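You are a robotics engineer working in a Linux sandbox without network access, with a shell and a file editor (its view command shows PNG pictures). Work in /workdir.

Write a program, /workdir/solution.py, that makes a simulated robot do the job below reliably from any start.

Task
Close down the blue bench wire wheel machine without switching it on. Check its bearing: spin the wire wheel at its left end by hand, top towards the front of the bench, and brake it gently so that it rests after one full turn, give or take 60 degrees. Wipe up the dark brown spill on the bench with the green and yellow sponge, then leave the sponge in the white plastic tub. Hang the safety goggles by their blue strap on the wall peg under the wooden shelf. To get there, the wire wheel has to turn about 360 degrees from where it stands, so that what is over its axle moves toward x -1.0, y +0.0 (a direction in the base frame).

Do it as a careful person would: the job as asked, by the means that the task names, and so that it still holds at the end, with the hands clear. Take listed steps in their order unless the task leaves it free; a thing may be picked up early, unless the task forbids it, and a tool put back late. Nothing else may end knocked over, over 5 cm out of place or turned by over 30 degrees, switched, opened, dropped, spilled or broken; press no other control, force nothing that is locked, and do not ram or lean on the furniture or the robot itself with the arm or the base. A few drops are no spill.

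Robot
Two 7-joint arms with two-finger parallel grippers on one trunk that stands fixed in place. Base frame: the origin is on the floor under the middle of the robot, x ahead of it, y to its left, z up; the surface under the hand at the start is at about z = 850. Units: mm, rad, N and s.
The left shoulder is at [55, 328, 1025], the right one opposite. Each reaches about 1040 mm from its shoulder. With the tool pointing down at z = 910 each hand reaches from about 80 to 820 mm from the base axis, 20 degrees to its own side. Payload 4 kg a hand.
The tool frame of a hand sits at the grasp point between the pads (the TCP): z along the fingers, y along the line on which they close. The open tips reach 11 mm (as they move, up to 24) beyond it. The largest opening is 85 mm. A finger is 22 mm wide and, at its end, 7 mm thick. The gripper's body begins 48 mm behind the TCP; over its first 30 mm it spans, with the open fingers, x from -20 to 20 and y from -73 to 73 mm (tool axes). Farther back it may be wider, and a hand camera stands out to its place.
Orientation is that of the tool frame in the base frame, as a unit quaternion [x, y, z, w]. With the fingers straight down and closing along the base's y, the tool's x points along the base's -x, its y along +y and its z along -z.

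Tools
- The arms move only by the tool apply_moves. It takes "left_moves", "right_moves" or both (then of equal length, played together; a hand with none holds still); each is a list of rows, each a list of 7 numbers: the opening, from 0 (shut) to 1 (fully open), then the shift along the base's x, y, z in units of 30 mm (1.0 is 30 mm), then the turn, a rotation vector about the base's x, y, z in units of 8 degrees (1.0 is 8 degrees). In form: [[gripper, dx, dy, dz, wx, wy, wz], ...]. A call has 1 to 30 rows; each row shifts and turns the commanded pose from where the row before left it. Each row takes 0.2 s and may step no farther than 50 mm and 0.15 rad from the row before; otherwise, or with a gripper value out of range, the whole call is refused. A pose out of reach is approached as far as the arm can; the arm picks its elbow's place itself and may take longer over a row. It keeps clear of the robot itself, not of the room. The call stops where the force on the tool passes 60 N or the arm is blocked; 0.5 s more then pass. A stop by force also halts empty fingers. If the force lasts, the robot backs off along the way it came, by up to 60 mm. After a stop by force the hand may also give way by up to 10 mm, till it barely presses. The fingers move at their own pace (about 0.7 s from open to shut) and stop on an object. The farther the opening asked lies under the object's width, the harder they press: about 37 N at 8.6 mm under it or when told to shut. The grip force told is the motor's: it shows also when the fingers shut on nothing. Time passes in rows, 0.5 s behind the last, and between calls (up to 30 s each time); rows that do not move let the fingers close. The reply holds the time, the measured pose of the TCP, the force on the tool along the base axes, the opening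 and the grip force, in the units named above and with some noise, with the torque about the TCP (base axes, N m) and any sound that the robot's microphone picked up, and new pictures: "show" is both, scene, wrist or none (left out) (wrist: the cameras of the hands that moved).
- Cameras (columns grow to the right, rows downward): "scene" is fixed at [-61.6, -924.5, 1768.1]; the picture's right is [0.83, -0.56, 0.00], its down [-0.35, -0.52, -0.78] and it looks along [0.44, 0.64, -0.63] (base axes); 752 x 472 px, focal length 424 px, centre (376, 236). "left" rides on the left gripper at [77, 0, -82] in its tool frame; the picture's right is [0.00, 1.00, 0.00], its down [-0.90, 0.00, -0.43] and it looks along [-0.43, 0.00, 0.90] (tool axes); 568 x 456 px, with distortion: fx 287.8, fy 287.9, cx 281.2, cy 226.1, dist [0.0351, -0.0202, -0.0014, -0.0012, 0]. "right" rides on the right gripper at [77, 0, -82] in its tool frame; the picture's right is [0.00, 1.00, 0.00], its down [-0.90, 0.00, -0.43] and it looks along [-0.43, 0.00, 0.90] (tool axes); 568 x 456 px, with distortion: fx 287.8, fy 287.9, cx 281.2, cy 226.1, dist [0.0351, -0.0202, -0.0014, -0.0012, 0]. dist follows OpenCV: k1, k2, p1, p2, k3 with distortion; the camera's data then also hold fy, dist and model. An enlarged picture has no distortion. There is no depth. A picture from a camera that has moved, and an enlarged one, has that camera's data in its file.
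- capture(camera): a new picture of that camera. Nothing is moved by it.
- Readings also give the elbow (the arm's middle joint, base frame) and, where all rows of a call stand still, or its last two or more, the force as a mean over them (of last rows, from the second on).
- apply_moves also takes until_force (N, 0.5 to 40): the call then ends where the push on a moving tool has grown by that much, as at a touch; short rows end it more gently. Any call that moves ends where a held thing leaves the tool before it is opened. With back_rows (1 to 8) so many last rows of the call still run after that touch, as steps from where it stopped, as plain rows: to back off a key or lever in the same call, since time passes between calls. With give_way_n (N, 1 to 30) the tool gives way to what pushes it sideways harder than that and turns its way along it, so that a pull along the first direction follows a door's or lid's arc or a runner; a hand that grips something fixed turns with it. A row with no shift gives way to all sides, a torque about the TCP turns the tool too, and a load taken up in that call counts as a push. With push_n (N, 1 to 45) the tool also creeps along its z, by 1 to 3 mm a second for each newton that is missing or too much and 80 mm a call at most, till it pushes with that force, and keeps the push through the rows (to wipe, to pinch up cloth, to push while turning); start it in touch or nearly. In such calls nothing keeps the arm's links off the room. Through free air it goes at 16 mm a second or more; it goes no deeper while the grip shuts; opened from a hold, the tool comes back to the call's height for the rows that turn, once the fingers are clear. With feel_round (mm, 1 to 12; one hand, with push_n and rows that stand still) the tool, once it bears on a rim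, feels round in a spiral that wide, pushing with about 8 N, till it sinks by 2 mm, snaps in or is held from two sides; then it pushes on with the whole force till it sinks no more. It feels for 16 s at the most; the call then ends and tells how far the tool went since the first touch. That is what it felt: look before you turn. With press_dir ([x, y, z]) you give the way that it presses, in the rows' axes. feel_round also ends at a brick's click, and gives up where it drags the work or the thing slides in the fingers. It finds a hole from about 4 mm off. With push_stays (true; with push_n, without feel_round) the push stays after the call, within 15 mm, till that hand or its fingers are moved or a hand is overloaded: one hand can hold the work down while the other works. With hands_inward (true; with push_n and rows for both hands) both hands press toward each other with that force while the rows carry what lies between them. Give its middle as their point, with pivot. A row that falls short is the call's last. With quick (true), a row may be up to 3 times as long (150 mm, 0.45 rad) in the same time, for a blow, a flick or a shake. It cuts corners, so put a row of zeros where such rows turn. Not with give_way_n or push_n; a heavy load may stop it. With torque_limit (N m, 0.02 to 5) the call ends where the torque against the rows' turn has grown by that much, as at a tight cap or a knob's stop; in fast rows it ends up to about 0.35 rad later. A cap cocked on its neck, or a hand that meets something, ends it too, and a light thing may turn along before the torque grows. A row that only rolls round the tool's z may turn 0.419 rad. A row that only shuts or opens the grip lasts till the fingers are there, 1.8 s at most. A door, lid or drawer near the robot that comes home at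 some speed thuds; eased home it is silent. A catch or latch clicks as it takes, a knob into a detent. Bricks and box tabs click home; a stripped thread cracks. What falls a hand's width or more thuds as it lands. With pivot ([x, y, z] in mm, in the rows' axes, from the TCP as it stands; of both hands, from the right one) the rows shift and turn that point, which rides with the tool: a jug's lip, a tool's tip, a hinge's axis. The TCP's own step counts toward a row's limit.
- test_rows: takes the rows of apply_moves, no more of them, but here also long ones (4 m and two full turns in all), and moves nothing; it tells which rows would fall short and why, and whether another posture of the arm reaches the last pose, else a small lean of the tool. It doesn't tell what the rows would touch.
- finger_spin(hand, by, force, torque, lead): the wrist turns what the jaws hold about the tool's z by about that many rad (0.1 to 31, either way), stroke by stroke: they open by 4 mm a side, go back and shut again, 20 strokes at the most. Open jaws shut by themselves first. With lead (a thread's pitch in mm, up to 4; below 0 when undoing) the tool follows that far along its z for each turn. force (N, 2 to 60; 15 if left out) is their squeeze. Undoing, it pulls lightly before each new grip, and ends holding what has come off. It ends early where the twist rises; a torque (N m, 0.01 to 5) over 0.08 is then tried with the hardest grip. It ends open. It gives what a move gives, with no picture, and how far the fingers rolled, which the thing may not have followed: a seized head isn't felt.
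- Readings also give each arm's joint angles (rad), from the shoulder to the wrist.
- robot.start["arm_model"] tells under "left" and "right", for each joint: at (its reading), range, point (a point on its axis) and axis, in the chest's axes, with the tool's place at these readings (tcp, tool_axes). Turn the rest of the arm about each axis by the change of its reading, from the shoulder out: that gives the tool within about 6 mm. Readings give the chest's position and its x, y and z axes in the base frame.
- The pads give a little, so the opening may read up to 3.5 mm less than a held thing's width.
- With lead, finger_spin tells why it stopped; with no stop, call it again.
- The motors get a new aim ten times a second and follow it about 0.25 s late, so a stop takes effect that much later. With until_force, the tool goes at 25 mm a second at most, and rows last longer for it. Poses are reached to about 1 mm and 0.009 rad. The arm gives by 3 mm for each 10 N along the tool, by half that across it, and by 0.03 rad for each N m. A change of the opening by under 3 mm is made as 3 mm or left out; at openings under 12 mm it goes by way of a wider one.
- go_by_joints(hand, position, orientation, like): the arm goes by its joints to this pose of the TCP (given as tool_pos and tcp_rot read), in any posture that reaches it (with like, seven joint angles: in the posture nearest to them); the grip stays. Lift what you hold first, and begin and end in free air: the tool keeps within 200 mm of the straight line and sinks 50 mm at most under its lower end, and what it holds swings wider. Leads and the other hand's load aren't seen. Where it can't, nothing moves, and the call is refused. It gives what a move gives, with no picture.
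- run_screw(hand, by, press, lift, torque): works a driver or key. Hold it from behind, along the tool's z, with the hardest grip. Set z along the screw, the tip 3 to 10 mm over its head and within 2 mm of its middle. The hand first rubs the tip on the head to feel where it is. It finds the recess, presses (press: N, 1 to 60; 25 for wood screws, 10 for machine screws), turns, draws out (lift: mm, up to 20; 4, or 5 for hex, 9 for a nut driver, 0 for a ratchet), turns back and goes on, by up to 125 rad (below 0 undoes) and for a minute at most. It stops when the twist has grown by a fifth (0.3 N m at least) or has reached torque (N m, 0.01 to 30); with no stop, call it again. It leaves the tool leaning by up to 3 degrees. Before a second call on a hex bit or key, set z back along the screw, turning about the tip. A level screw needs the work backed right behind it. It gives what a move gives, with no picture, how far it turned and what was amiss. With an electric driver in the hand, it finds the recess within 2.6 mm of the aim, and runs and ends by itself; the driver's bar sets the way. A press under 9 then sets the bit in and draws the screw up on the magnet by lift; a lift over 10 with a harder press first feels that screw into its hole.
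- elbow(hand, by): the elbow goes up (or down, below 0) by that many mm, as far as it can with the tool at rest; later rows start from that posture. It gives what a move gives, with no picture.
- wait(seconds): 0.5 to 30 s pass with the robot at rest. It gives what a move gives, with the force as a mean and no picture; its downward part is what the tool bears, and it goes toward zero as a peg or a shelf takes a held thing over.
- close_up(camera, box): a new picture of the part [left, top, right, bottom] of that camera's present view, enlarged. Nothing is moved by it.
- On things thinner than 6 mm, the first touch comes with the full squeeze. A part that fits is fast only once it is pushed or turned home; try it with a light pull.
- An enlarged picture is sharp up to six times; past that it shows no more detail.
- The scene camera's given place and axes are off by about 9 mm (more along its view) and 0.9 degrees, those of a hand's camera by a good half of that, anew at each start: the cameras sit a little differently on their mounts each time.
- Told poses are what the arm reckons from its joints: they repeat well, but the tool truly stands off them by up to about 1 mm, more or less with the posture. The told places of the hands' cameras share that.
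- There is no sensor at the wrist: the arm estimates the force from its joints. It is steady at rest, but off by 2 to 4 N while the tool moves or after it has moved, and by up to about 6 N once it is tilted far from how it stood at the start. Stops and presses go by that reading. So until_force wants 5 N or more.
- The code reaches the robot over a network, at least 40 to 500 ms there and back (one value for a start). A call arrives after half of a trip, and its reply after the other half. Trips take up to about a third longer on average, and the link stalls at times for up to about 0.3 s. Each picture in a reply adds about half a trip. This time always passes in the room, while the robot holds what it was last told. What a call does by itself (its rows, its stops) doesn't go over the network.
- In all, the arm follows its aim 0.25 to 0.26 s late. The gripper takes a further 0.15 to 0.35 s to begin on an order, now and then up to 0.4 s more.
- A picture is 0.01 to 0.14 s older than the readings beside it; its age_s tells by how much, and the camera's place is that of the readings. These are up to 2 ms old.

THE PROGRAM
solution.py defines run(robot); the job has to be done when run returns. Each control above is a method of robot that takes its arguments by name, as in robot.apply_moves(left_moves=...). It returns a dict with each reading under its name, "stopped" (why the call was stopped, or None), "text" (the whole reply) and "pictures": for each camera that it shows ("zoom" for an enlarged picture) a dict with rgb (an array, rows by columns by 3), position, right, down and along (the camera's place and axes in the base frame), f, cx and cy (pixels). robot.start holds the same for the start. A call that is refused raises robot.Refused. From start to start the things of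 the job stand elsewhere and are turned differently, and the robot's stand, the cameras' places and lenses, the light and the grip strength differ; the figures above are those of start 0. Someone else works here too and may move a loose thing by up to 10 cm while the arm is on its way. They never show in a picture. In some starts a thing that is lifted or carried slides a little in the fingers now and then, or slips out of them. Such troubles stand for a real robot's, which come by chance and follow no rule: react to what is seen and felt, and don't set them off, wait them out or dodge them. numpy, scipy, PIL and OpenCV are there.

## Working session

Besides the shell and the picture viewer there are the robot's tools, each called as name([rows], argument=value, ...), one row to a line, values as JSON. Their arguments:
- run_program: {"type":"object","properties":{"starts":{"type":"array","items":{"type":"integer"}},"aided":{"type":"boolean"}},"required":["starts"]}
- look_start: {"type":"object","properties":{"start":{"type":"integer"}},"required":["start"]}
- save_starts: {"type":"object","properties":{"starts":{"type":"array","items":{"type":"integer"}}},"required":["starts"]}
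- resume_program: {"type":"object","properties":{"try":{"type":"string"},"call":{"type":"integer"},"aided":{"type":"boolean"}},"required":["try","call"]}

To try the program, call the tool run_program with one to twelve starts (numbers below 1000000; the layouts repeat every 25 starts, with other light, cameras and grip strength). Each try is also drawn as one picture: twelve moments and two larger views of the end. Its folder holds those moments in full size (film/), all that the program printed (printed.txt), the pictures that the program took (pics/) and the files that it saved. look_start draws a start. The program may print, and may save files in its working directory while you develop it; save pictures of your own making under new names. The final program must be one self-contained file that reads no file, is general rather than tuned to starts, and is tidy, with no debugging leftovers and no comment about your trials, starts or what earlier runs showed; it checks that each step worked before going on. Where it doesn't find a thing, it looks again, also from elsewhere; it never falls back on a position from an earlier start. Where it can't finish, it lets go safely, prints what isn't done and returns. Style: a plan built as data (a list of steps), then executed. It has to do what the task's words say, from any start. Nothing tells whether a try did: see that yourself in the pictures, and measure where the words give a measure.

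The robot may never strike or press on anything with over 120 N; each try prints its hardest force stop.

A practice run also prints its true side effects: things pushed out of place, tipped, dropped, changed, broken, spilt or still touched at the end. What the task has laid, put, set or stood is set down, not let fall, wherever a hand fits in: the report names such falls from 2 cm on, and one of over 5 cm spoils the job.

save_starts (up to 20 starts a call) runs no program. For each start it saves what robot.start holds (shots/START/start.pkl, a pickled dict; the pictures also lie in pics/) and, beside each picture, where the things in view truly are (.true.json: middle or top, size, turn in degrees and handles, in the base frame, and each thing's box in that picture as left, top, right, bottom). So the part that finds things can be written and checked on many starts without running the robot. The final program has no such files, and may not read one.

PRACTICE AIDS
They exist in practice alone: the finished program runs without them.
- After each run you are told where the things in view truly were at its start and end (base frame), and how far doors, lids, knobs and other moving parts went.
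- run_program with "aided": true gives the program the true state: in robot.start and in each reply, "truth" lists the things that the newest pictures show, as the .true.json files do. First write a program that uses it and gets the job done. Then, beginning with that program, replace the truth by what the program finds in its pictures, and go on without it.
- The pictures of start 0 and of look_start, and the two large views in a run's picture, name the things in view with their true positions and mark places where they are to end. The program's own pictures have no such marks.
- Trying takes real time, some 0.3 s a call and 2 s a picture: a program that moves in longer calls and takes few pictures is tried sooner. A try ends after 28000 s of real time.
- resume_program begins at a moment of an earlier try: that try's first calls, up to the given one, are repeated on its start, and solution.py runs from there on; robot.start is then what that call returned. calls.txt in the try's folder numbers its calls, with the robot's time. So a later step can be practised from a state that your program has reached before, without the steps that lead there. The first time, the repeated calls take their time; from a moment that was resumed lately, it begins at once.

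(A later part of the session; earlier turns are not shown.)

```bash
cd /workdir && ls && cat mk.sh && wc -l src/*.py && cat src/d_steps.py
```

```text
cal0.py
dbg.py
dev.py
e1.py
e2.py
e3.py
e4.py
e5.py
e6.py
e7.py
e8.py
e9.py
ed.py
kin.py
lg.sh
lib0.py
mk.sh
mm.py
mont.py
off.py
off2.py
pics
runs
sh.py
shots
sm.py
solution.py
src
start0
t1.py
t10.py
t11.py
t12.py
t13.py
t14.py
t15.py
t16.py
t17.py
t18.py
t19.py
t2.py
t20.py
t21.py
t22.py
t23.py
t24.py
t25.py
t26.py
t3.py
t4.py
t5.py
t6.py
t7.py
t8.py
t9.py
tab.py
v
vis0.py
wv.py
#!/bin/bash
# mk.sh [final]
cd /workdir
if [ "$1" = final ]; then cat src/*.py > solution.py; else cat src/*.py dbg.py > solution.py; fi
python -m pyflakes solution.py 2>/dev/null; python -c "import ast;ast.parse(open('solution.py').read())" && wc -l solution.py
  278 src/a_base.py
  234 src/b_hand.py
  343 src/c_find.py
  576 src/d_steps.py
 1431 total
# ---------------------------------------------------------------- the robot's knowledge

FINDERS = {"machine": find_machine, "spill": find_spill, "sponge": find_sponge,
           "tub": find_tub, "goggles": find_goggles}

# Where a hand looks from, as (x, y toward its own side, z, yaw toward its own side, pitch).
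SURVEY = [(380, 335, 1230, 0, 0), (530, 200, 1250, 0, 30), (370, 170, 1080, -70, 0)]
FURTHER_LOOKOUTS = [(480, 480, 1200, 0, 25), (300, 560, 1150, 40, 10), (330, 100, 1150, -20, 15),
                    (560, 330, 1220, 30, 20), (600, 100, 1230, -20, 35)]

# What a hand carries: its name, its pose in the tool frame and the tool's pose when it was taken.
Load = namedtuple("Load", "name in_hand taken_at size")


class Job:
    """The two hands, and where the things were last seen."""

    def __init__(self, robot):
        readings = dict(robot.start)
        self.left, self.right = (Hand(robot, name, readings) for name in ("left", "right"))
        self.hands = (self.right, self.left)
        self.seen = {}
        self.wires = None
        self.wheel_turn = 0.0
        self.peg = None

    def other(self, hand):
        return self.left if hand is self.right else self.right

    def holder(self, name):
        return next((hand for hand in self.hands if hand.load and hand.load.name == name), None)

    def where(self, name):
        if self.seen.get(name) is None:
            self.search(name)
        return self.seen[name]

    def forget(self, names):
        self.seen.update(dict.fromkeys(names))

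    def search(self, name, first=None):
        """Look from one place after another until the thing is clearly seen."""
        found = []
        for hand in sorted(self.hands, key=lambda hand: (hand.load is not None, hand is not first)):
            self.other(hand).park()
            for lookout in SURVEY + FURTHER_LOOKOUTS:
                found.append(best_sighting(FINDERS[name], [look_from(hand, lookout)]))
                if found[-1] and found[-1].trust > 0.6:
                    self.seen[name] = found[-1]
                    return
        self.seen[name] = max(filter(None, found), key=lambda sighting: sighting.trust, default=None)
        if self.seen[name] is None:
            raise Trouble(f"the {name} is nowhere to be seen")

    def home_in(self, hand, name, hover_over, height):
        """Hover over a loose thing until a picture shows that it still lies under the hand."""
        for _ in range(6):
            before = self.where(name)
            hover = hover_over(before)
            self.other(hand).park()
            hand.travel(hover, height)
            now = best_sighting(FINDERS[name], [hand.look()])
            if now is None:
                hand.rise(hover.p[2] + 170)
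                now = best_sighting(FINDERS[name], [hand.look()])
            self.seen[name] = now
            if now is None:
                self.search(name, first=hand)
            elif norm(now.pose.p - before.pose.p) < 8 and hover_over(now).near(hover, 20.0, 0.2):
                hand.line(hover_over(now))
                return now
        raise Trouble(f"the {name} is not where it was seen")


def look_from(hand, lookout):
    x, y, z, yaw, pitch = lookout
    hand.travel(pointing([x, y * hand.side, z], yaw * hand.side, pitch), height=1150)
    return hand.look()


def survey(job):
    """Look over the bench, set the cameras right and note where the things are."""
    views = []
    for hand in job.hands:
        own = [hand.first_view()]
        hand.rise(CLEAR)
        own += [look_from(hand, lookout) for lookout in SURVEY]
        hand.park()
        hand.mount = find_mount(own)
        views += [view.remounted(hand.mount) for view in own]
    for name, finder in FINDERS.items():
        job.seen[name] = best_sighting(finder, views)


# ---------------------------------------------------------------- the wire wheel

WHEEL_RADIUS = 69.0
WHEEL_FACE = 10 * Y
OUTWARD = unit([-0.743, 0, 0.669])      # where the finger tips meet the rim, in front of the guard
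ONWARD = np.cross(-Y, OUTWARD)          # the way the rim is to move there
RIM_PRESS = 3.5
FLICK_TURN = 70.0                       # degrees that one flick is good for
BRAKED_TURN = 32.0                      # degrees through which the fingers can stay on the rim
# The watching camera's place from the hub, nearly on the wheel's axis, with its yaw, pitch and roll.
WATCH_POSTS = [((-10, 320, 43), -74, 78, -90), ((-25, 370, 45), -72, 80, -90), ((0, 290, 45), -76, 76, -90)]


def at_rim(hub, radius, onward):
    return Pose(hub + radius * OUTWARD + onward * ONWARD, axes(-OUTWARD, -ONWARD))


class WheelWatch:
    """The left hand's camera, posted where it sees the wheel's left face."""

    def __init__(self, job):
        self.job, self.posts = job, list(WATCH_POSTS)
        self._take_post()

    def _take_post(self):
        if not self.posts:
            raise Trouble("the wheel's turn cannot be read")
        hub = self.job.where("machine").pose.p
        offset, *bearing = self.posts.pop(0)
        self.job.left.travel(with_camera_at(hub + offset, *bearing), height=1150)
        pixels = self.job.left.look().project(hub + box((-85, 85), (10,), (-85, 85)))
        self.frame = [*map(int, pixels.min(0)), *map(int, pixels.max(0))]

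    def read(self):
        """Degrees that the wheel has turned in all; it must be read after each stroke."""
        job = self.job
        while True:
            try:
                view = job.left.look_closer(self.frame)
                self.hub = wheel_middle(view, job.where("machine").pose.p + WHEEL_FACE) - WHEEL_FACE
                wires = wire_pattern(view, self.hub + WHEEL_FACE)
                angle, clarity = (0, np.inf) if job.wires is None else turn_of_pattern(job.wires, wires)
                if clarity > 1.5:
                    job.wires = wires
                    job.wheel_turn += (angle + 90) % 360 - 90
                    return job.wheel_turn
            except Trouble:
                pass
            self._take_post()


def bear_on_rim(hand, hub, onward):
    """Feel for the rim with the shut finger tips, and press on it lightly."""
    touching = WHEEL_RADIUS + TIP_REACH
    hand.line(at_rim(hub, touching + 12, onward), step=20.0)
    if not hand.feel(at_rim(hub, touching - 10, onward), force=6.0, step=2.0):
        raise Trouble("the fingers did not meet the wheel")
    if abs((hand.pose.p - hub) @ OUTWARD - touching) > 9:
        raise Trouble("the fingers met something that is not the wheel's rim")
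    hand.play([-OUTWARD * RIM_PRESS / 2] * 2)


def flick(hand, hub, degrees):
    """One quick stroke along the rim, after which the wheel runs on by itself."""
    bear_on_rim(hand, hub, -8)
    hand.play([ONWARD * 70 * np.sqrt(np.clip((degrees - 36) / 36, 0.3, 1.15))], quick=True)
    hand.play([OUTWARD * 15])


def spin_and_brake(hand, hub, degrees):
    """Run the wheel up, stay on its rim and slow it to a stop."""
    bear_on_rim(hand, hub, TIP_HALF_WIDTH - 3)
    angles = np.radians(degrees) * np.cumsum([0, 0.2, 0.3, 0.22, 0.14, 0.08, 0.04, 0.02])
    rim = np.outer(np.cos(angles), OUTWARD) + np.outer(np.sin(angles), ONWARD)
    hand.play(np.diff(rim * (WHEEL_RADIUS - RIM_PRESS), axis=0))
    hand.play([rim[-1] * 8] * 2)


def spin_wheel(job):
    """The bearing drags, so the wheel is spun in several strokes; the last one brakes it."""
    hand = job.right
    hand.set_opening(0)
    clear = at_rim(job.where("machine").pose.p, 150, 0)
    hand.travel(clear, height=1150)
    watch = WheelWatch(job)
    for _ in range(16):
        to_go = 360 - watch.read()
        if to_go < 15:
            break
        if to_go > BRAKED_TURN + 40:
            free = to_go - BRAKED_TURN
            flick(hand, watch.hub, free / np.ceil(free / FLICK_TURN - 0.15))
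        else:
            spin_and_brake(hand, watch.hub, min(to_go, BRAKED_TURN))
        hand.withdraw()
    hand.line(clear)
    if abs(watch.read() - 360) > 45:
        raise Trouble(f"the wheel has turned by {job.wheel_turn:.0f} degrees")
    job.left.park()
    hand.park()
    hand.set_opening(FULL_OPENING)


# ---------------------------------------------------------------- the sponge

CARRY = 1060.0              # the sponge is carried at this height
SPONGE_SQUEEZE = 0.61       # the opening, as a part of the sponge's width
SPONGE_DEPTH = 4.0          # the TCP goes this far below the sponge's top
WIPE_PUSH = 8.0
TUB_FLOOR = BENCH + 4
TUB_PLAY = 8.3              # between the open fingers and the sponge; more would jam them in the tub
SLIDE_OFF = (13.0, -48.0)   # the TCP from the tub's middle toward the camera: at the sponge, and off its end


def easiest(hand, options):
    """The first list of poses that the hand reaches; each option has two ways round."""
    for ways in options:
        ranked = []
        for poses in ways:
            if hand.reaches(*poses):
                joints = hand.posture(poses[0])
                ranked.append((twist(joints) + 0.3 * abs(joints[6] - hand.joints[6]), poses))
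        if ranked:
            return min(ranked, key=lambda entry: entry[0])[1]
    return None


def upright_over(hand, pose, places, leans):
    """Tool poses over a thing, with the camera toward either of its ends.

    Each place is a distance toward the camera and a height over the bench.
    """
    ends = [turn(Z * half) @ pose.R[:, 0] for half in (0, np.pi)]
    return easiest(hand, ([[hand.leaning(pointing(pose.p + along * end + up * Z, np.degrees(heading(end))), lean)
                            for along, up in places] for end in ends] for lean in leans))


def sponge_grasp(hand, sponge):
    height = sponge.size[2]
    return upright_over(hand, sponge.pose, [(0, height + 90), (0, height - SPONGE_DEPTH)], (0, 6, -6, -12, -18))


def over_tub(hand, tub, leans=(0, 6, -6, 12, -12, -18)):
    return upright_over(hand, tub.pose, [(along, up) for along in SLIDE_OFF for up in (115, 25)], leans)


def wiping_corners(hand, spill, size):
    """Tool poses at the ends of two lanes in which the sponge, broadside on, covers the spill."""
    along = spill.size[0] / 2 + 6
    aside = max(spill.size[1] / 2 + 16 - size[0] / 2, 8)
    corners = spill.pose.p + box((-along, along), (-aside, aside), (size[2] - SPONGE_DEPTH,))
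    return easiest(hand, [[[pointing(corner, yaw) for corner in corners] for yaw in (90, -90)]])


def needs(ways, what):
    if not ways:
        raise Trouble(f"the {what} is out of reach")
    return ways


def seize(hand, opening, name, sighting):
    hand.set_opening(opening)
    if not hand.grips():
        raise Trouble(f"the fingers missed the {name}")
    hand.load = Load(name, hand.pose.inverse().times(sighting.pose), hand.pose, sighting.size)


def release(hand, opening):
    hand.load = None
    hand.set_opening(opening)


def take_sponge(job, hand):
    if job.holder("sponge") is hand:
        return
    if job.holder("sponge"):
        set_down(job, job.holder("sponge"))
    hand.set_opening(FULL_OPENING)
    sponge = job.home_in(hand, "sponge", lambda seen: needs(sponge_grasp(hand, seen), "sponge")[0], CARRY)
    grasp = Pose(sponge.pose.p + Z * (sponge.size[2] - SPONGE_DEPTH), hand.pose.R)
    hand.set_opening(sponge.size[1] + 18)
    if hand.feel(grasp) and hand.pose.p[2] > grasp.p[2] + 5:
        raise Trouble("the fingers met something on their way to the sponge")
    job.seen["sponge"] = None
    seize(hand, SPONGE_SQUEEZE * sponge.size[1], "sponge", sponge)
    hand.withdraw()


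def set_down(job, hand):
    """Put the hand's load back where it was taken."""
    load = hand.load
    job.other(hand).park()
    hand.travel(load.taken_at.shifted(50 * Z), CARRY if load.name == "sponge" else CLEAR)
    hand.feel(load.taken_at.shifted(-4 * Z))
    release(hand, load.size[1] + 18)
    job.seen[load.name] = Sighting(load.taken_at.times(load.in_hand), 0.5, load.size)
    hand.withdraw()


def stain_left(hand, spill):
    """Square millimetres at the spill's place that are much darker than the bench round it."""
    tool = hand.pose
    hand.go(hand.drawn_in(Pose(spill.pose.p + 215 * Z - 85 * tool.R[:, 0], tool.R)))
    view = hand.look()
    grid = bench_grid(spill.pose.p[:2] - spill.size / 2 - 25, spill.pose.p[:2] + spill.size / 2 + 25, 1.0)
    in_sight = view.sample(view.hidden | grown(opened(sponge_mask(view), 7), 9), grid, outside=1) == 0
    if in_sight.mean() < 0.7:
        raise Trouble("the place of the spill is hidden")
    light = cv2.GaussianBlur(view.sample(view.rgb[..., 1:].sum(2), grid), (0, 0), 1)
    stain = opened(in_sight & (light < 0.48 * np.percentile(light[in_sight], 60)), 3)
    return float(stain[15:-15, 15:-15].sum())


def rub(hand, corners):
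    """Press the sponge on the bench and go to and fro in each lane."""
    hand.travel(corners[0].shifted(50 * Z), CARRY)
    if not hand.feel(corners[0].shifted(-12 * Z)):
        raise Trouble("the sponge did not meet the bench")
    path = [corners[index].p for index in (0, 2, 0, 2, 0, 1, 3, 1, 3, 1) * 2 + (0,)]
    shifts = []
    for stroke in np.diff(path, axis=0):
        count = int(np.ceil(norm(stroke) / 22))
        shifts += [stroke / count] * count
    hand.play(shifts, push_n=WIPE_PUSH)
    hand.withdraw()


def wipe_spill(job):
    spill = job.where("spill")
    hand = job.holder("sponge")
    if hand is None:
        sponge, tub = job.where("sponge"), job.seen["tub"]
        able = [hand for hand in (job.left, job.right)
                if sponge_grasp(hand, sponge) and wiping_corners(hand, spill, sponge.size)]
        hand = max(needs(able, "sponge"), key=lambda hand: bool(tub and over_tub(hand, tub, leans=(0,))))
        take_sponge(job, hand)
    for _ in range(3):
        rub(hand, needs(wiping_corners(hand, spill, hand.load.size), "spill"))
        if stain_left(hand, spill) < 60:
            return
    set_down(job, hand)
    raise Trouble("some of the spill is still there")


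def lies_in(tub, sponge):
    return bool(np.all(np.abs(tub.pose.inverse().apply(sponge.pose.p)[:2]) < (50, 30)))


def lay_in_tub(hand, tub):
    """Set the sponge on the tub's floor, and slide the open fingers off its end."""
    length, width, height = size = hand.load.size
    along = tub.pose.R[:, 0] * np.sign(tub.pose.R[:, 0] @ hand.pose.R[:, 0])
    resting, beside = (Pose(tub.pose.at_height(TUB_FLOOR + height + 4).p + place * along, hand.pose.R)
                       for place in SLIDE_OFF)
    hand.feel(resting.shifted(-18 * Z))
    if hand.pose.p[2] > resting.p[2] + 16:
        raise Trouble("the sponge met something above the tub's floor")
    hand.line(resting.at_height(max(hand.pose.p[2], resting.p[2])))
    release(hand, width + TUB_PLAY)
    hand.line(beside, step=15.0)
    hand.line(beside.shifted(35 * Z), step=15.0)
    view = hand.look()
    lying_there = view.outline(resting.apply(slab(length, width, 6, (4, height))))
    ratio = sponge_mask(view).sum() / lying_there.sum(); print(f"ratio {ratio:.2f}", end=" ")
    if ratio > 1.35:
        hand.line(beside, step=15.0)
        hand.line(resting.shifted(-4 * Z), step=15.0)
        seize(hand, SPONGE_SQUEEZE * width, "sponge", Sighting(tub.pose, 0.5, size))
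        raise Trouble("the sponge came up with the fingers")
    hand.withdraw()


def stow_sponge(job):
    holder = job.holder("sponge")
    if holder is None and lies_in(job.where("tub"), job.where("sponge")):
        return
    able = [hand for hand in (job.left, job.right) if over_tub(hand, job.where("tub"))]
    hand = max(needs(able, "tub"), key=lambda hand: hand is holder)
    take_sponge(job, hand)
    tub = job.home_in(hand, "tub", lambda seen: needs(over_tub(hand, seen), "tub")[0], CARRY)
    lay_in_tub(hand, tub)
    hand.rise(BENCH + 200)
    view = hand.look()
    sponge = job.seen["sponge"] = best_sighting(find_sponge, [view])
    tub = job.seen["tub"] = best_sighting(find_tub, [view]) or tub
    if sponge is None or not lies_in(tub, sponge):
        raise Trouble("the sponge is not seen in the tub")
    hand.park()
    hand.set_opening(FULL_OPENING)


# ---------------------------------------------------------------- the goggles

# Points on the outside of the nearly shut gripper and its camera, in the tool frame.
GRIPPER = np.vstack([box((-x, 0, x), (-y, 0, y), (z,)) for x, y, z in (
    (11, 18, 24), (11, 20, 5), (13, 26, -13), (16, 42, -28), (18, 54, -46), (20, 67, -64), (38, 60, -85),
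    (45, 45, -120), (48, 48, -160), (48, 48, -220))]
    + [box((62, 92), (-15, 15), (-97, -67)), box((60, 100), (-45, 0, 45), (-170, -130))])
# Points on the outside of the goggles, in their own frame.
GOGGLES = np.vstack([strap_points(np.linspace(-1.95, 1.95, 27), (-9, 9)), VISOR,
                     box((-83, 83), (-35, -20, -5), (20, 40, 60))])
# What the hand must keep clear of: the machine from its hub, the wall's fittings from the peg.
MACHINE_BLOCKS = [((-62, 62), (-238, -40), (-130, 62)), ((-70, 90), (-45, 25), (-130, 85)),
                  ((-100, 70), (-205, -65), (-130, -60)), ((-112, -60), (-60, 38), (-130, -30))]
WALL_BLOCKS = [((-60, 60), (-400, 400), (53, 80)), ((48, 60), (-400, 400), (-300, 80)),
               ((-20, 60), (79, 400), (-104, -84)), ((-20, 60), (115, 400), (-150, -53)),
               ((-35, -5), (-108, -90), (30, 53)), ((-5, 25), (-108, -90), (7, 53)),
               ((25, 60), (-108, -90), (-16, 53))]
PEG_FROM_HUB = np.array([160.0, 50.0, 324.0])   # where to look first
OVER_PEG = np.array([-10.0, 0.0, 33.0])         # the strap's back, between the peg's tip and the shelf
STRAP_OPENING = 32.0
GRIP_PLAY = np.array([6.0, 2.0, 6.0, 0.15, 0.3, 0.08])
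HANGING_PLAY = np.array([25.0, 12.0, 6.0, 0.3, 0.3, 0.3])


def locate_peg(job):
    hand = job.right
    job.left.park()
    near = job.where("machine").pose.p + PEG_FROM_HUB
    views = []
    for aside, back in ((-120, 300), (50, 300), (-40, 380), (-260, 340), (160, 340)):
        post = with_camera_at(near + [-back, aside, 45], -np.degrees(np.arctan2(aside, back + 50)), 90)
        if hand.reaches(post):
            hand.travel(post)
            views.append(hand.look())
            job.peg = find_peg(views, near)
            if job.peg is not None:
                return
    raise Trouble("the peg is nowhere to be seen")


def hanging(peg, lean=13.0, swing=0.0, roll=0.0):
    """The goggles' pose with the back of the strap over the peg."""
    rotation = (turn(Z * np.radians(swing)) @ turn(-Y * np.radians(lean)) @ turn(X * np.radians(roll))
                @ np.column_stack([-Y, Z, -X]))
    return Pose(peg + OVER_PEG - rotation @ STRAP_BACK, rotation)


def pose_to_hang(hand, peg, in_hand):
    """The tool's pose that brings the strap over the peg with the most room to spare, or None."""
    points = np.vstack([in_hand.inverse().apply(GRIPPER), GOGGLES])
    options = []
    for shift in box((0, -12), (-3, -9), (0,)):
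        for lean, swing, roll in box((5, 13, 21), (-10, 0, 10, 20), (-10, -5, 0, 5)):
            goggles = hanging(peg + shift, lean, swing, roll)
            spots = goggles.apply(points) - peg
            room = clearance(np.vstack([spots - drop * Z for drop in (0, 17, 34)]), WALL_BLOCKS)
            if room > 0:
                awry = abs(lean - 13) + abs(swing - 5) + abs(roll) + norm(shift)
                options.append((min(room, 12) - awry / 5, goggles.times(in_hand.inverse())))
    ranked = (tool for _, tool in sorted(options, key=lambda option: -option[0]))
    return next((tool for tool in ranked if hand.reaches(tool, tool.shifted(-200 * X))), None)


def strap_grasp(job, hand, goggles):
    """Hover and grasp poses at the strap, beside its back, with the camera toward that back."""
    hub = job.where("machine").pose.p
    options = []
    for angle, lean in ((a, b) for a in (-0.9, 0.9, -0.7, 0.7, -1.1, 1.1) for b in (0, 8, 16)):
        spot, toward_back = goggles.pose.apply(strap_points(angle * np.array([1, 0.9]), (0,)))
        grasp = hand.leaning(pointing(spot, np.degrees(heading(toward_back - spot))), lean)
        tips = grasp.apply(box((-11, 11), (-9, 9), (TIP_REACH,)))
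        grasp = grasp.shifted(grasp.R[:, 2] * (BENCH + 3.5 - tips[:, 2].min()) / grasp.R[2, 2])
        room = clearance(grasp.apply(GRIPPER) - hub, MACHINE_BLOCKS)
        if room > 6:
            at_hand = grasp.near(hand.pose, 130.0, 0.3)
            options.append((min(room, 35) - lean - 40 * abs(abs(angle) - 0.9) - 15 * (angle > 0)
                            + 6 * at_hand, grasp))
    for _, grasp in sorted(options, key=lambda option: -option[0]):
        hover = grasp.shifted(-100 * grasp.R[:, 2])
        if hand.reaches(grasp, hover) and pose_to_hang(hand, job.peg, grasp.inverse().times(goggles.pose)):
            return hover, grasp
    raise Trouble("the strap is out of reach")


def look_at_grip(hand):
    """See how the goggles sit in the fingers now."""
    tool, view = hand.pose, hand.look()
    found = follow_goggles(view, tool.times(hand.load.in_hand), tool, GRIP_PLAY, stiffness=6.0)
    if found.trust < 0.35:
        raise Trouble("the strap is not seen in the fingers")
    hand.load = hand.load._replace(in_hand=tool.inverse().times(found.pose))


def take_goggles(job, hand):
    hand.set_opening(STRAP_OPENING)
    goggles = job.home_in(hand, "goggles", lambda seen: strap_grasp(job, hand, seen)[0], 1130)
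    grasp = strap_grasp(job, hand, goggles)[1]
    if hand.feel(grasp) and hand.pose.p[2] > grasp.p[2] + 5:
        raise Trouble("the fingers met something on their way to the strap")
    job.seen["goggles"] = None
    seize(hand, 0, "goggles", goggles._replace(size=(0, 14, 0)))
    off_machine = unit((goggles.pose.p - job.where("machine").pose.p + 130 * Y) * [1, 1, 0])
    hand.way_back = [hand.drawn_in(grasp.shifted(100 * Z + 30 * off_machine))]
    hand.withdraw()
    look_at_grip(hand)


def hang_goggles(job):
    hand = job.right
    if job.peg is None:
        locate_peg(job)
    if not job.holder("goggles"):
        take_goggles(job, hand)

    def over_peg():
        return needs(pose_to_hang(hand, job.peg, hand.load.in_hand), "peg")

    hand.travel(over_peg().shifted(-200 * X), height=1280)
    look_at_grip(hand)
    hand.line(over_peg().shifted(-105 * X), step=25)
    look_at_grip(hand)
    hand.line(over_peg().shifted(-100 * X), step=25)
    if hand.feel(over_peg()):
        raise Trouble("the hand met something on its way to the peg")
    hand.feel(hand.pose.shifted(-(OVER_PEG[2] + 3) * Z), force=10.0, step=3.0)
    release(hand, 22)
    hand.way_back = [hand.pose.shifted(-150 * hand.pose.R[:, 2])]
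    hand.withdraw()
    hand.set_opening(FULL_OPENING)
    check_hanging(job, hand)
    hand.park()


def check_hanging(job, hand):
    expected = hanging(job.peg).shifted(-OVER_PEG)
    for aside in (-40, -140, 60):
        hand.line(with_camera_at(job.peg + [-300, aside, 45], -np.degrees(np.arctan2(aside, 300)), 90))
        found = follow_goggles(hand.look(), expected, Pose(job.peg, np.eye(3)), HANGING_PLAY)
        if found.trust > 0.4 and clearance(found.pose.apply(STRAP_BAND) - job.peg,
                                           [((-56, 48), (-4, 4), (-8, 0))]) < 10:
            return
    raise Trouble("the goggles are not seen on the peg")


# ---------------------------------------------------------------- the plan

# The things of a step are looked for afresh if it fails more than once.
Step = namedtuple("Step", "aim action things tries")

PLAN = [
    Step("look over the bench", survey, [], 2),
    Step("spin the wire wheel through one turn and brake it", spin_wheel, ["machine"], 4),
    Step("wipe up the spill with the sponge", wipe_spill, ["sponge"], 6),
    Step("leave the sponge in the tub", stow_sponge, ["sponge", "tub"], 6),
    Step("hang the goggles on the peg", hang_goggles, ["goggles"], 6),
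]


def back_off(job, give_up):
    """Bring the hands into free air; on giving up, set down what they hold."""
    for hand in job.hands:
        try:
            hand.withdraw()
            if not hand.grips():
                hand.load = None
            if hand.load and give_up:
                set_down(job, hand)
            if not hand.load:
                hand.park()
                hand.set_opening(FULL_OPENING)
        except Trouble as trouble:
            print(f"While backing off: {trouble}.")


def carry_out(job, step):
    for attempt in range(1, step.tries + 1):
        try:
            step.action(job)
            return True
        except Trouble as trouble:
            print(f"Could not yet {step.aim}: {trouble}.")
            if attempt > 1:
                job.forget(step.things)
            back_off(job, give_up=attempt == step.tries)
    return False


def run(robot):
    job = Job(robot)
    undone = [step.aim for step in PLAN if not carry_out(job, step)]
    print("Not done: " + "; ".join(undone) + "." if undone else "All is done.")
```

```bash
cd /workdir && cat src/a_base.py src/b_hand.py
```

```text
"""Close down the bench wire wheel machine.

The robot spins the wire wheel through one turn and brakes it, wipes up the
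spill, leaves the sponge in the tub and hangs the goggles on the wall peg.
All places come from the hand cameras and from touch.  Units are mm, rad, N
and s, in the base frame, unless a name or a comment says otherwise.
"""
from collections import namedtuple
from functools import cached_property

import cv2
import numpy as np
from scipy.ndimage import gaussian_filter, maximum_filter1d
from scipy.optimize import least_squares
from scipy.spatial import cKDTree
from scipy.spatial.transform import Rotation

X, Y, Z = np.eye(3)
BENCH = 850.0               # height of the bench top
CLEAR = 1230.0              # the hands travel at this height, above all on the bench
FULL_OPENING = 85.0
TIP_REACH = 24.0            # shut finger tips, beyond the TCP
TIP_HALF_WIDTH = 11.0
CAMERA_PLACE = np.array([77.0, 0.0, -82.0])


class Trouble(Exception):
    """A step did not work out; it may be tried again."""


class Refusal(Trouble):
    """The robot refused a call, and nothing moved."""


# ---------------------------------------------------------------- geometry

class Pose(namedtuple("Pose", "p R")):
    """A place and a rotation matrix."""

    def apply(self, points):
        return np.asarray(points, float) @ self.R.T + self.p

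    def times(self, other):
        return Pose(self.apply(other.p), self.R @ other.R)

    def inverse(self):
        return Pose(-self.R.T @ self.p, self.R.T)

    def shifted(self, by):
        return Pose(self.p + by, self.R)

    def at_height(self, z):
        return Pose(np.array([self.p[0], self.p[1], z]), self.R)

    def near(self, other, distance, angle):
        return norm(self.p - other.p) < distance and norm(turn_between(self.R, other.R)) < angle


def norm(vector):
    return float(np.linalg.norm(vector))


def unit(vector):
    return np.asarray(vector, float) / norm(vector)


def turn(vector):
    return Rotation.from_rotvec(vector).as_matrix()


def turn_between(start, end):
    return Rotation.from_matrix(end @ start.T).as_rotvec()


def axes(z, x):
    """The rotation with this z axis whose x axis lies nearest to x."""
    z = unit(z)
    x = unit(x - z * (x @ z))
    return np.column_stack([x, np.cross(z, x), z])


def pointing(place, yaw=0.0, pitch=0.0):
    """A tool pose: fingers down, camera toward yaw, then raised toward it by pitch (degrees)."""
    rotation = turn(Z * np.radians(yaw)) @ turn(-Y * np.radians(pitch)) @ axes(-Z, X)
    return Pose(np.array(place, float), rotation)


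def with_camera_at(eye, yaw, pitch, roll=0.0):
    rotation = pointing(eye, yaw, pitch).R @ turn(Z * np.radians(roll))
    return Pose(eye - rotation @ CAMERA_PLACE, rotation)


def lying(x, y, yaw):
    """The pose of a thing that stands on the bench."""
    return Pose(np.array([x, y, BENCH]), turn(Z * yaw))


def heading(vector):
    return float(np.arctan2(vector[1], vector[0]))


def box(xs, ys, zs):
    return np.array([[x, y, z] for x in xs for y in ys for z in zs], float)


def clearance(points, blocks):
    """The least distance from the points to the blocks, each given by its x, y and z ranges."""
    low, high = np.moveaxis(np.asarray(blocks, float), 2, 0)
    outside = np.maximum(low - points[:, None], points[:, None] - high)
    return float((np.linalg.norm(np.maximum(outside, 0), axis=2) + np.minimum(outside.max(2), 0)).min())


# ---------------------------------------------------------------- pictures

def disc(size):
    size = int(size) | 1
    return cv2.getStructuringElement(cv2.MORPH_ELLIPSE, (size, size))


def grown(mask, size):
    return cv2.dilate(mask.astype(np.uint8), disc(size)) > 0


def opened(mask, size):
    return cv2.morphologyEx(mask.astype(np.uint8), cv2.MORPH_OPEN, disc(size)) > 0


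def closed(mask, size):
    return cv2.morphologyEx(mask.astype(np.uint8), cv2.MORPH_CLOSE, disc(size)) > 0


def blobs(mask, least):
    """The pixels (column, row) of each patch of at least so many pixels, largest first."""
    _, labels, stats, _ = cv2.connectedComponentsWithStats(mask.astype(np.uint8))
    areas = stats[1:, cv2.CC_STAT_AREA]
    return [np.argwhere(labels == i + 1)[:, ::-1].astype(float)
            for i in np.argsort(-areas) if areas[i] >= least]


class View:
    """A hand camera's picture; mount corrects the camera's told place and axes."""

    def __init__(self, picture, tool, opening, mount):
        self.picture, self.tool, self.opening = picture, tool, opening
        self.rgb = np.asarray(picture["rgb"])
        told = np.column_stack([picture["right"], picture["down"], picture["along"]])
        self.eye = np.asarray(picture["position"]) + told @ mount[:3]
        self.axes = told @ turn(mount[3:])
        self.focal = np.array([picture["f"], picture.get("fy", picture["f"])], float)
        self.centre = np.array([picture["cx"], picture["cy"]], float)
        self.lens = np.zeros(5) if picture.get("dist") is None else np.asarray(picture["dist"], float)

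    def remounted(self, mount):
        return View(self.picture, self.tool, self.opening, mount)

    def project(self, points):
        """Pixels of the points; those far out of view land far outside the picture."""
        local = (np.asarray(points, float) - self.eye) @ self.axes
        depth = np.maximum(local[..., 2], 5.0)
        x, y = local[..., 0] / depth, local[..., 1] / depth
        k1, k2, p1, p2, k3 = self.lens
        r2 = np.minimum(x * x + y * y, 2.0)
        gain = 1 + r2 * (k1 + r2 * (k2 + r2 * k3))
        bent = np.stack([x * gain + 2 * p1 * x * y + p2 * (r2 + 2 * x * x),
                         y * gain + 2 * p2 * x * y + p1 * (r2 + 2 * y * y)], -1)
        return bent * self.focal + self.centre

    def rays(self, pixels):
        flat = (np.asarray(pixels, float).reshape(-1, 1, 2) - self.centre) / self.focal
        flat = cv2.undistortPoints(flat, np.eye(3), self.lens).reshape(-1, 2)
        return np.column_stack([flat, np.ones(len(flat))]) @ self.axes.T

    def on_plane(self, pixels, level, axis=2):
        rays = self.rays(pixels)
        return self.eye + rays * ((level - self.eye[axis]) / rays[:, axis])[:, None]

    def sample(self, image, points, outside=0):
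        """The image's values at a two-dimensional grid of points."""
        at = self.project(points).astype(np.float32)
        return cv2.remap(image.astype(np.float32), at[..., 0], at[..., 1], cv2.INTER_LINEAR,
                         borderValue=(outside,) * 3)

    def scale(self, point):
        """Millimetres to a pixel at this point."""
        return max((np.asarray(point) - self.eye) @ self.axes[:, 2], 20.0) / self.focal[0]

    @cached_property
    def _hsv(self):
        smooth = cv2.GaussianBlur(self.rgb.astype(np.float32) / 255, (0, 0), 0.7)
        return cv2.split(cv2.cvtColor(smooth, cv2.COLOR_RGB2HSV))

    def colour(self, hue=(0, 360), saturation=(0, 1), value=(0, 1)):
        """Mask of the pixels in these ranges; the hue is in degrees and may start below 0."""
        h, s, v = self._hsv
        return (((h - hue[0]) % 360 <= hue[1] - hue[0]) & (s >= saturation[0])
                & (s <= saturation[1] + 1e-3) & (v >= value[0]) & (v <= value[1] + 1e-3))

    def outline(self, points):
        """Mask of the convex body round the points."""
        mask = np.zeros(self.rgb.shape[:2], np.uint8)
        hull = cv2.convexHull(np.clip(self.project(points), -5000, 5000).astype(np.int32))
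        return cv2.fillConvexPoly(mask, hull, 1) > 0

    @cached_property
    def hidden(self):
        """Mask of the picture's rim and of what the hand's own fingers hide."""
        half = self.opening / 2
        tip = TIP_REACH + 1 - 13 * (self.opening / FULL_OPENING) ** 2
        parts = [box((-22, 22), (-45, 45), (-70, -52))]
        for side in (-1, 1):
            parts.append(np.vstack([box((-13, 13), side * (half + np.array([-1, 9])), (tip - 40, tip)),
                                    box((-13, 13), [side * (half + 18)], [tip - 40])]))
            parts.append(np.vstack([box((-17, 17), side * (half + np.array([0, 18])), [tip - 42]),
                                    box((-19, 19), (side * 8, side * (half + 30)), [-62])]))
        mask = np.any([self.outline(self.tool.apply(part)) for part in parts], 0)
        mask[[0, -1]] = mask[:, [0, -1]] = True
        return grown(mask, 5)


def bench_grid(low, high, pitch, height=BENCH):
    xs, ys = np.meshgrid(np.arange(low[0], high[0], pitch), np.arange(low[1], high[1], pitch),
                         indexing="ij")
    return np.dstack([xs, ys, np.full(xs.shape, height)])


def bench_matches(first, second, reach):
    """Pixels at which two views show the same bits of the bench's grain."""
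    pitch, half = 1.5, 16
    grid = bench_grid((150, -800), (850, 800), pitch)
    grain, seen = [], []
    for view in (first, second):
        light = np.log(view.sample(view.rgb.sum(2), grid) + 30)
        grain.append(cv2.GaussianBlur(light, (0, 0), 1) - cv2.GaussianBlur(light, (0, 0), 6))
        hidden = view.sample(view.hidden, grid, outside=1) > 0
        seen.append(cv2.dilate(hidden.astype(np.uint8), np.ones((2 * half + 9,) * 2)) == 0)
    rim = half + reach
    pairs = []
    for i in range(rim, grid.shape[0] - rim, half):
        for j in range(rim, grid.shape[1] - rim, half):
            if not (seen[0][i, j] and seen[1][i, j]):
                continue
            score = cv2.matchTemplate(grain[1][i - rim:i + rim + 1, j - rim:j + rim + 1],
                                      grain[0][i - half:i + half + 1, j - half:j + half + 1],
                                      cv2.TM_CCOEFF_NORMED)
            u, v = np.unravel_index(score.argmax(), score.shape)
            if score[u, v] < 0.7 or min(u, v) < 1 or max(u, v) >= 2 * reach:
                continue
            before = np.array([score[u - 1, v], score[u, v - 1]])
            after = np.array([score[u + 1, v], score[u, v + 1]])
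            bend = 2 * score[u, v] - before - after
            if bend.min() > 0.02:
                shift = (np.array([u, v]) - reach + (after - before) / (2 * bend)) * pitch
                pairs.append((grid[i, j], grid[i, j] + [*shift, 0]))
    pairs = np.reshape(pairs, (-1, 2, 3))
    return first.project(pairs[:, 0]), second.project(pairs[:, 1])


def find_mount(views):
    """The correction to a camera's mount that makes its views of the bench agree."""
    spread = np.array([4, 4, 4, 0.007, 0.007, 0.007])
    guess = np.zeros(6)
    for reach in (18, 5):
        views = [view.remounted(guess * spread) for view in views]
        matches = [(i, j, *bench_matches(views[i], views[j], reach))
                   for i in range(len(views)) for j in range(i)]
        matches = [match for match in matches if len(match[2]) >= 5]

        def gaps(trial):
            seen = [view.remounted(trial * spread) for view in views]
            return np.concatenate([0.5 * trial] + [
                (seen[i].on_plane(a, BENCH) - seen[j].on_plane(b, BENCH))[:, :2].ravel()
                for i, j, a, b in matches])

        for softness in (3.0, 0.7):
            guess = least_squares(gaps, guess, loss="cauchy", f_scale=softness).x
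    return guess * spread


# ---------------------------------------------------------------- arms

EASY_REACH = 680.0          # from the shoulder to the wrist
# How far each joint keeps from the low and the high end of its range.
JOINT_MARGINS = np.array([[0.15, 0.15, 0.15, 0.25, 0.15, 0.15, 0.15],
                          [-0.15, -0.15, -0.15, -0.04, -0.15, -0.15, -0.15]])


class Arm:
    """The kinematics of one arm, from the robot's own model of it."""

    def __init__(self, start, name):
        model = start["arm_model"][name]
        chest = Pose(np.array(start["chest position"], float), np.array(start["chest axes"], float).T)
        self.rest = np.array(model["at"])
        self.low, self.high = np.array(model["range"]).T + JOINT_MARGINS
        self.points = chest.apply(model["point"])
        self.axes = np.array([unit(chest.R @ axis) for axis in model["axis"]])
        tool_axes = Rotation.from_matrix(chest.R @ np.array(model["tool_axes"]).T).as_matrix()
        self.tool = Pose(chest.apply(model["tcp"]), tool_axes)
        self.hand_length = norm(self.tool.p - self.points[5])

    def forward(self, joints):
        """The tool's pose, and each joint's point and axis."""
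        link = Pose(np.zeros(3), np.eye(3))
        points, directions = [], []
        for rotation, point, axis in zip(turn(self.axes * (joints - self.rest)[:, None]),
                                         self.points, self.axes):
            points.append(link.apply(point))
            directions.append(link.R @ axis)
            link = link.times(Pose(point - rotation @ point, rotation))
        return link.times(self.tool), np.array(points), np.array(directions)

    def solve(self, pose, seed):
        """Joint angles near the seed for this pose, clear of their limits, or None."""
        joints = np.array(seed, float)
        for count in range(45):
            tool, points, directions = self.forward(joints)
            miss = np.concatenate([(pose.p - tool.p) / 300, turn_between(tool.R, pose.R)])
            if count > 25 and norm(miss) < 0.004:
                return joints
            jacobian = np.vstack([np.cross(directions, tool.p - points).T / 300, directions.T])
            inverse = jacobian.T @ np.linalg.inv(jacobian @ jacobian.T + 1e-3 * np.eye(6))
            step = inverse @ miss
            if count < 20:
                step += (np.eye(7) - inverse @ jacobian)[:, 2] * (seed[2] - joints[2]) * 0.8
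            step /= max(1.0, np.abs(step).max() / 0.4)
            joints = np.clip(joints + step, self.low, self.high)
        return None

    def carried_to(self, place, joints):
        """The joint angles, changed at shoulder and elbow alone so that the TCP nears the place."""
        joints, used = np.array(joints, float), [0, 1, 3]
        for _ in range(8):
            tool, points, directions = self.forward(joints)
            jacobian = np.cross(directions, tool.p - points)[used] / 300
            joints[used] += np.linalg.solve(jacobian @ jacobian.T + 0.3 * np.eye(3),
                                            jacobian @ (place - tool.p) / 300)
            joints = np.clip(joints, self.low, self.high)
        return joints

    def posture(self, pose, like):
        """Joint angles for this pose with the elbow up, or None.

        Of the wrist's two ways, the one is taken that is less twisted and nearer to like.
        """
        wrist = pose.p - pose.R[:, 2] * self.hand_length
        swivel = heading(wrist - self.points[0]) * self.axes[0][2]
        for bend in (1.0, -1.0):
            seed = np.array([swivel, 0.5, 0.0, 1.5, 0.0, bend, 0.0])
            tool, _, directions = self.forward(seed)
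            seed[6] = turn_between(tool.R, pose.R) @ directions[6]
            joints = self.solve(pose, seed)
            if joints is None or abs(joints[2]) > 0.6:
                continue
            flipped = joints * [1, 1, 0, 1, 1, -1, 1] - np.pi * np.sign(joints + 1e-9) * [0, 0, 0, 0, 1, 0, 1]
            ways = [way for way in (joints, self.solve(pose, flipped)) if way is not None]
            return min(ways, key=lambda way: twist(way) + 0.3 * norm((way - like)[4:]) ** 2)
        return None


def twist(joints):
    return 2 * joints[2] ** 2 + joints[4] ** 2 + 0.3 * joints[6] ** 2


class Hand:
    """One arm with its gripper and its camera."""

    def __init__(self, robot, name, readings):
        self.robot, self.name, self.readings = robot, name, readings
        self.side = 1 if name == "left" else -1
        self.arm = Arm(robot.start, name)
        self.mount = np.zeros(6)
        self.asked = FULL_OPENING
        self.load = None
        self.way_back = []

    def reading(self, what):
        return self.readings[f"{self.name}_{what}"]

    @property
    def pose(self):
        return Pose(np.array(self.reading("tool_pos"), float),
                    Rotation.from_quat(self.reading("tcp_rot")).as_matrix())

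    @property
    def joints(self):
        return np.array(self.reading("joint angles"), float)

    def grips(self):
        return self.reading("grip_force") > 2.5 and self.reading("gripper_width") > 1.5

    def reaches(self, *poses):
        return all(self.arm.posture(pose, self.joints) is not None for pose in poses)

    def posture(self, pose, like=None):
        joints = self.arm.posture(pose, self.joints if like is None else like)
        if joints is None:
            raise Trouble(f"the {self.name} hand cannot reach {np.round(pose.p)}")
        return joints

    def _call(self, tool, may_stop=False, **arguments):
        try:
            reply = getattr(self.robot, tool)(**arguments)
        except self.robot.Refused as refusal:
            raise Refusal(f"{tool} was refused: {refusal}") from None
        self.readings.update(reply)
        if self.load and not self.grips():
            lost, self.load = self.load, None
            raise Trouble(f"the {lost.name} left the {self.name} hand")
        if reply["stopped"] and not may_stop:
            raise Trouble(f"the {self.name} hand was stopped: {reply['stopped']}")
        return reply

    def _view(self, picture):
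        return View(picture, self.pose, self.reading("gripper_width"), self.mount)

    def first_view(self):
        return self._view(self.robot.start["pictures"][self.name])

    def look(self):
        return self._view(self.robot.capture(camera=self.name)["pictures"][self.name])

    def look_closer(self, frame):
        return self._view(self.robot.close_up(camera=self.name, box=frame)["pictures"]["zoom"])

    def play(self, shifts, turns=None, **options):
        """Run one row for each shift (and turn).  Tells whether a touch ended the rows."""
        turns = np.zeros((len(shifts), 3)) if turns is None else turns
        rows = [[self.asked / FULL_OPENING, *map(float, np.asarray(shift) / 30),
                 *map(float, np.degrees(rotation) / 8)] for shift, rotation in zip(shifts, turns)]
        for first in range(0, len(rows), 30):
            reply = self._call("apply_moves", may_stop="until_force" in options, **options,
                               **{f"{self.name}_moves": rows[first:first + 30]})
            if reply["stopped"]:
                return True
        return False

    def line(self, pose, step=40.0, **options):
        here = self.pose
        shift, rotation = pose.p - here.p, turn_between(here.R, pose.R)
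        count = int(np.ceil(max(norm(shift) / step, norm(rotation) / 0.12, 1)))
        return self.play([shift / count] * count, [rotation / count] * count, **options)

    def feel(self, pose, force=8.0, step=5.0):
        """Creep toward the pose and keep the way back.  Tells whether the hand met something."""
        self.way_back.append(self.pose)
        return self.line(pose, step, until_force=force)

    def withdraw(self):
        while self.way_back:
            self.line(self.way_back.pop())

    def go(self, pose, like=None):
        """Take the TCP straight to the pose, into the arm's best posture there."""
        goal = self.posture(pose, like)
        start, here = self.joints, self.pose
        change = np.abs(goal - start)
        if change[4:].max() < 0.6 and change.max() < 1.0:
            self.line(pose)
        else:
            legs = int(np.ceil(max(change[[1, 3, 5]].max() / 0.8, change[4] / 1.2,
                                   norm(pose.p - here.p) / 350, 1)))
            for part in np.arange(1, legs) / legs:
                joints = self.arm.carried_to(here.p + part * (pose.p - here.p), start + part * (goal - start))
                self._go_by_joints(self.arm.forward(joints)[0], joints)
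            self._go_by_joints(pose, goal)
        if not self.pose.near(pose, 6.0, 0.06):
            raise Trouble(f"the {self.name} hand fell short of {np.round(pose.p)}")

    def _go_by_joints(self, pose, joints):
        try:
            self._call("go_by_joints", hand=self.name, position=pose.p.tolist(), like=joints.tolist(),
                       orientation=Rotation.from_matrix(pose.R).as_quat().tolist())
        except Refusal:
            self.line(pose)

    def set_opening(self, opening):
        if opening != self.asked:
            self.asked = opening
            self.play([np.zeros(3)])

    def drawn_in(self, pose):
        """The pose, brought level toward the shoulder until the arm reaches it with ease."""
        span = pose.p - pose.R[:, 2] * self.arm.hand_length - self.arm.points[1]
        easy = np.sqrt(max(EASY_REACH ** 2 - span[2] ** 2, 200.0 ** 2))
        return pose.shifted(span * [1, 1, 0] * min(easy / norm(span[:2]) - 1, 0))

    def leaning(self, pose, degrees):
        """The pose, with the wrist tipped toward the shoulder."""
        inward = unit((self.arm.points[1] - pose.p) * [1, 1, 0])
        return Pose(pose.p, turn(np.cross(Z, inward) * np.radians(degrees)) @ pose.R)

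    def rise(self, height):
        """Go up, if the hand is lower."""
        if self.pose.p[2] < height - 5:
            self.line(self.drawn_in(self.pose.at_height(height)))

    def travel(self, pose, height=CLEAR):
        """Go up to the height, across, and down to the pose."""
        goal = self.posture(pose)
        if not self.pose.near(pose, 30.0, 0.5):
            self.rise(height)
            if pose.p[2] < height:
                self.go(self.drawn_in(pose.at_height(height)), like=goal)
        self.go(pose, like=goal)

    def park(self):
        self.withdraw()
        home = pointing([310, 480 * self.side, CLEAR], yaw=30 * self.side)
        if not self.pose.near(home, 10.0, 0.1):
            self.travel(home)
```

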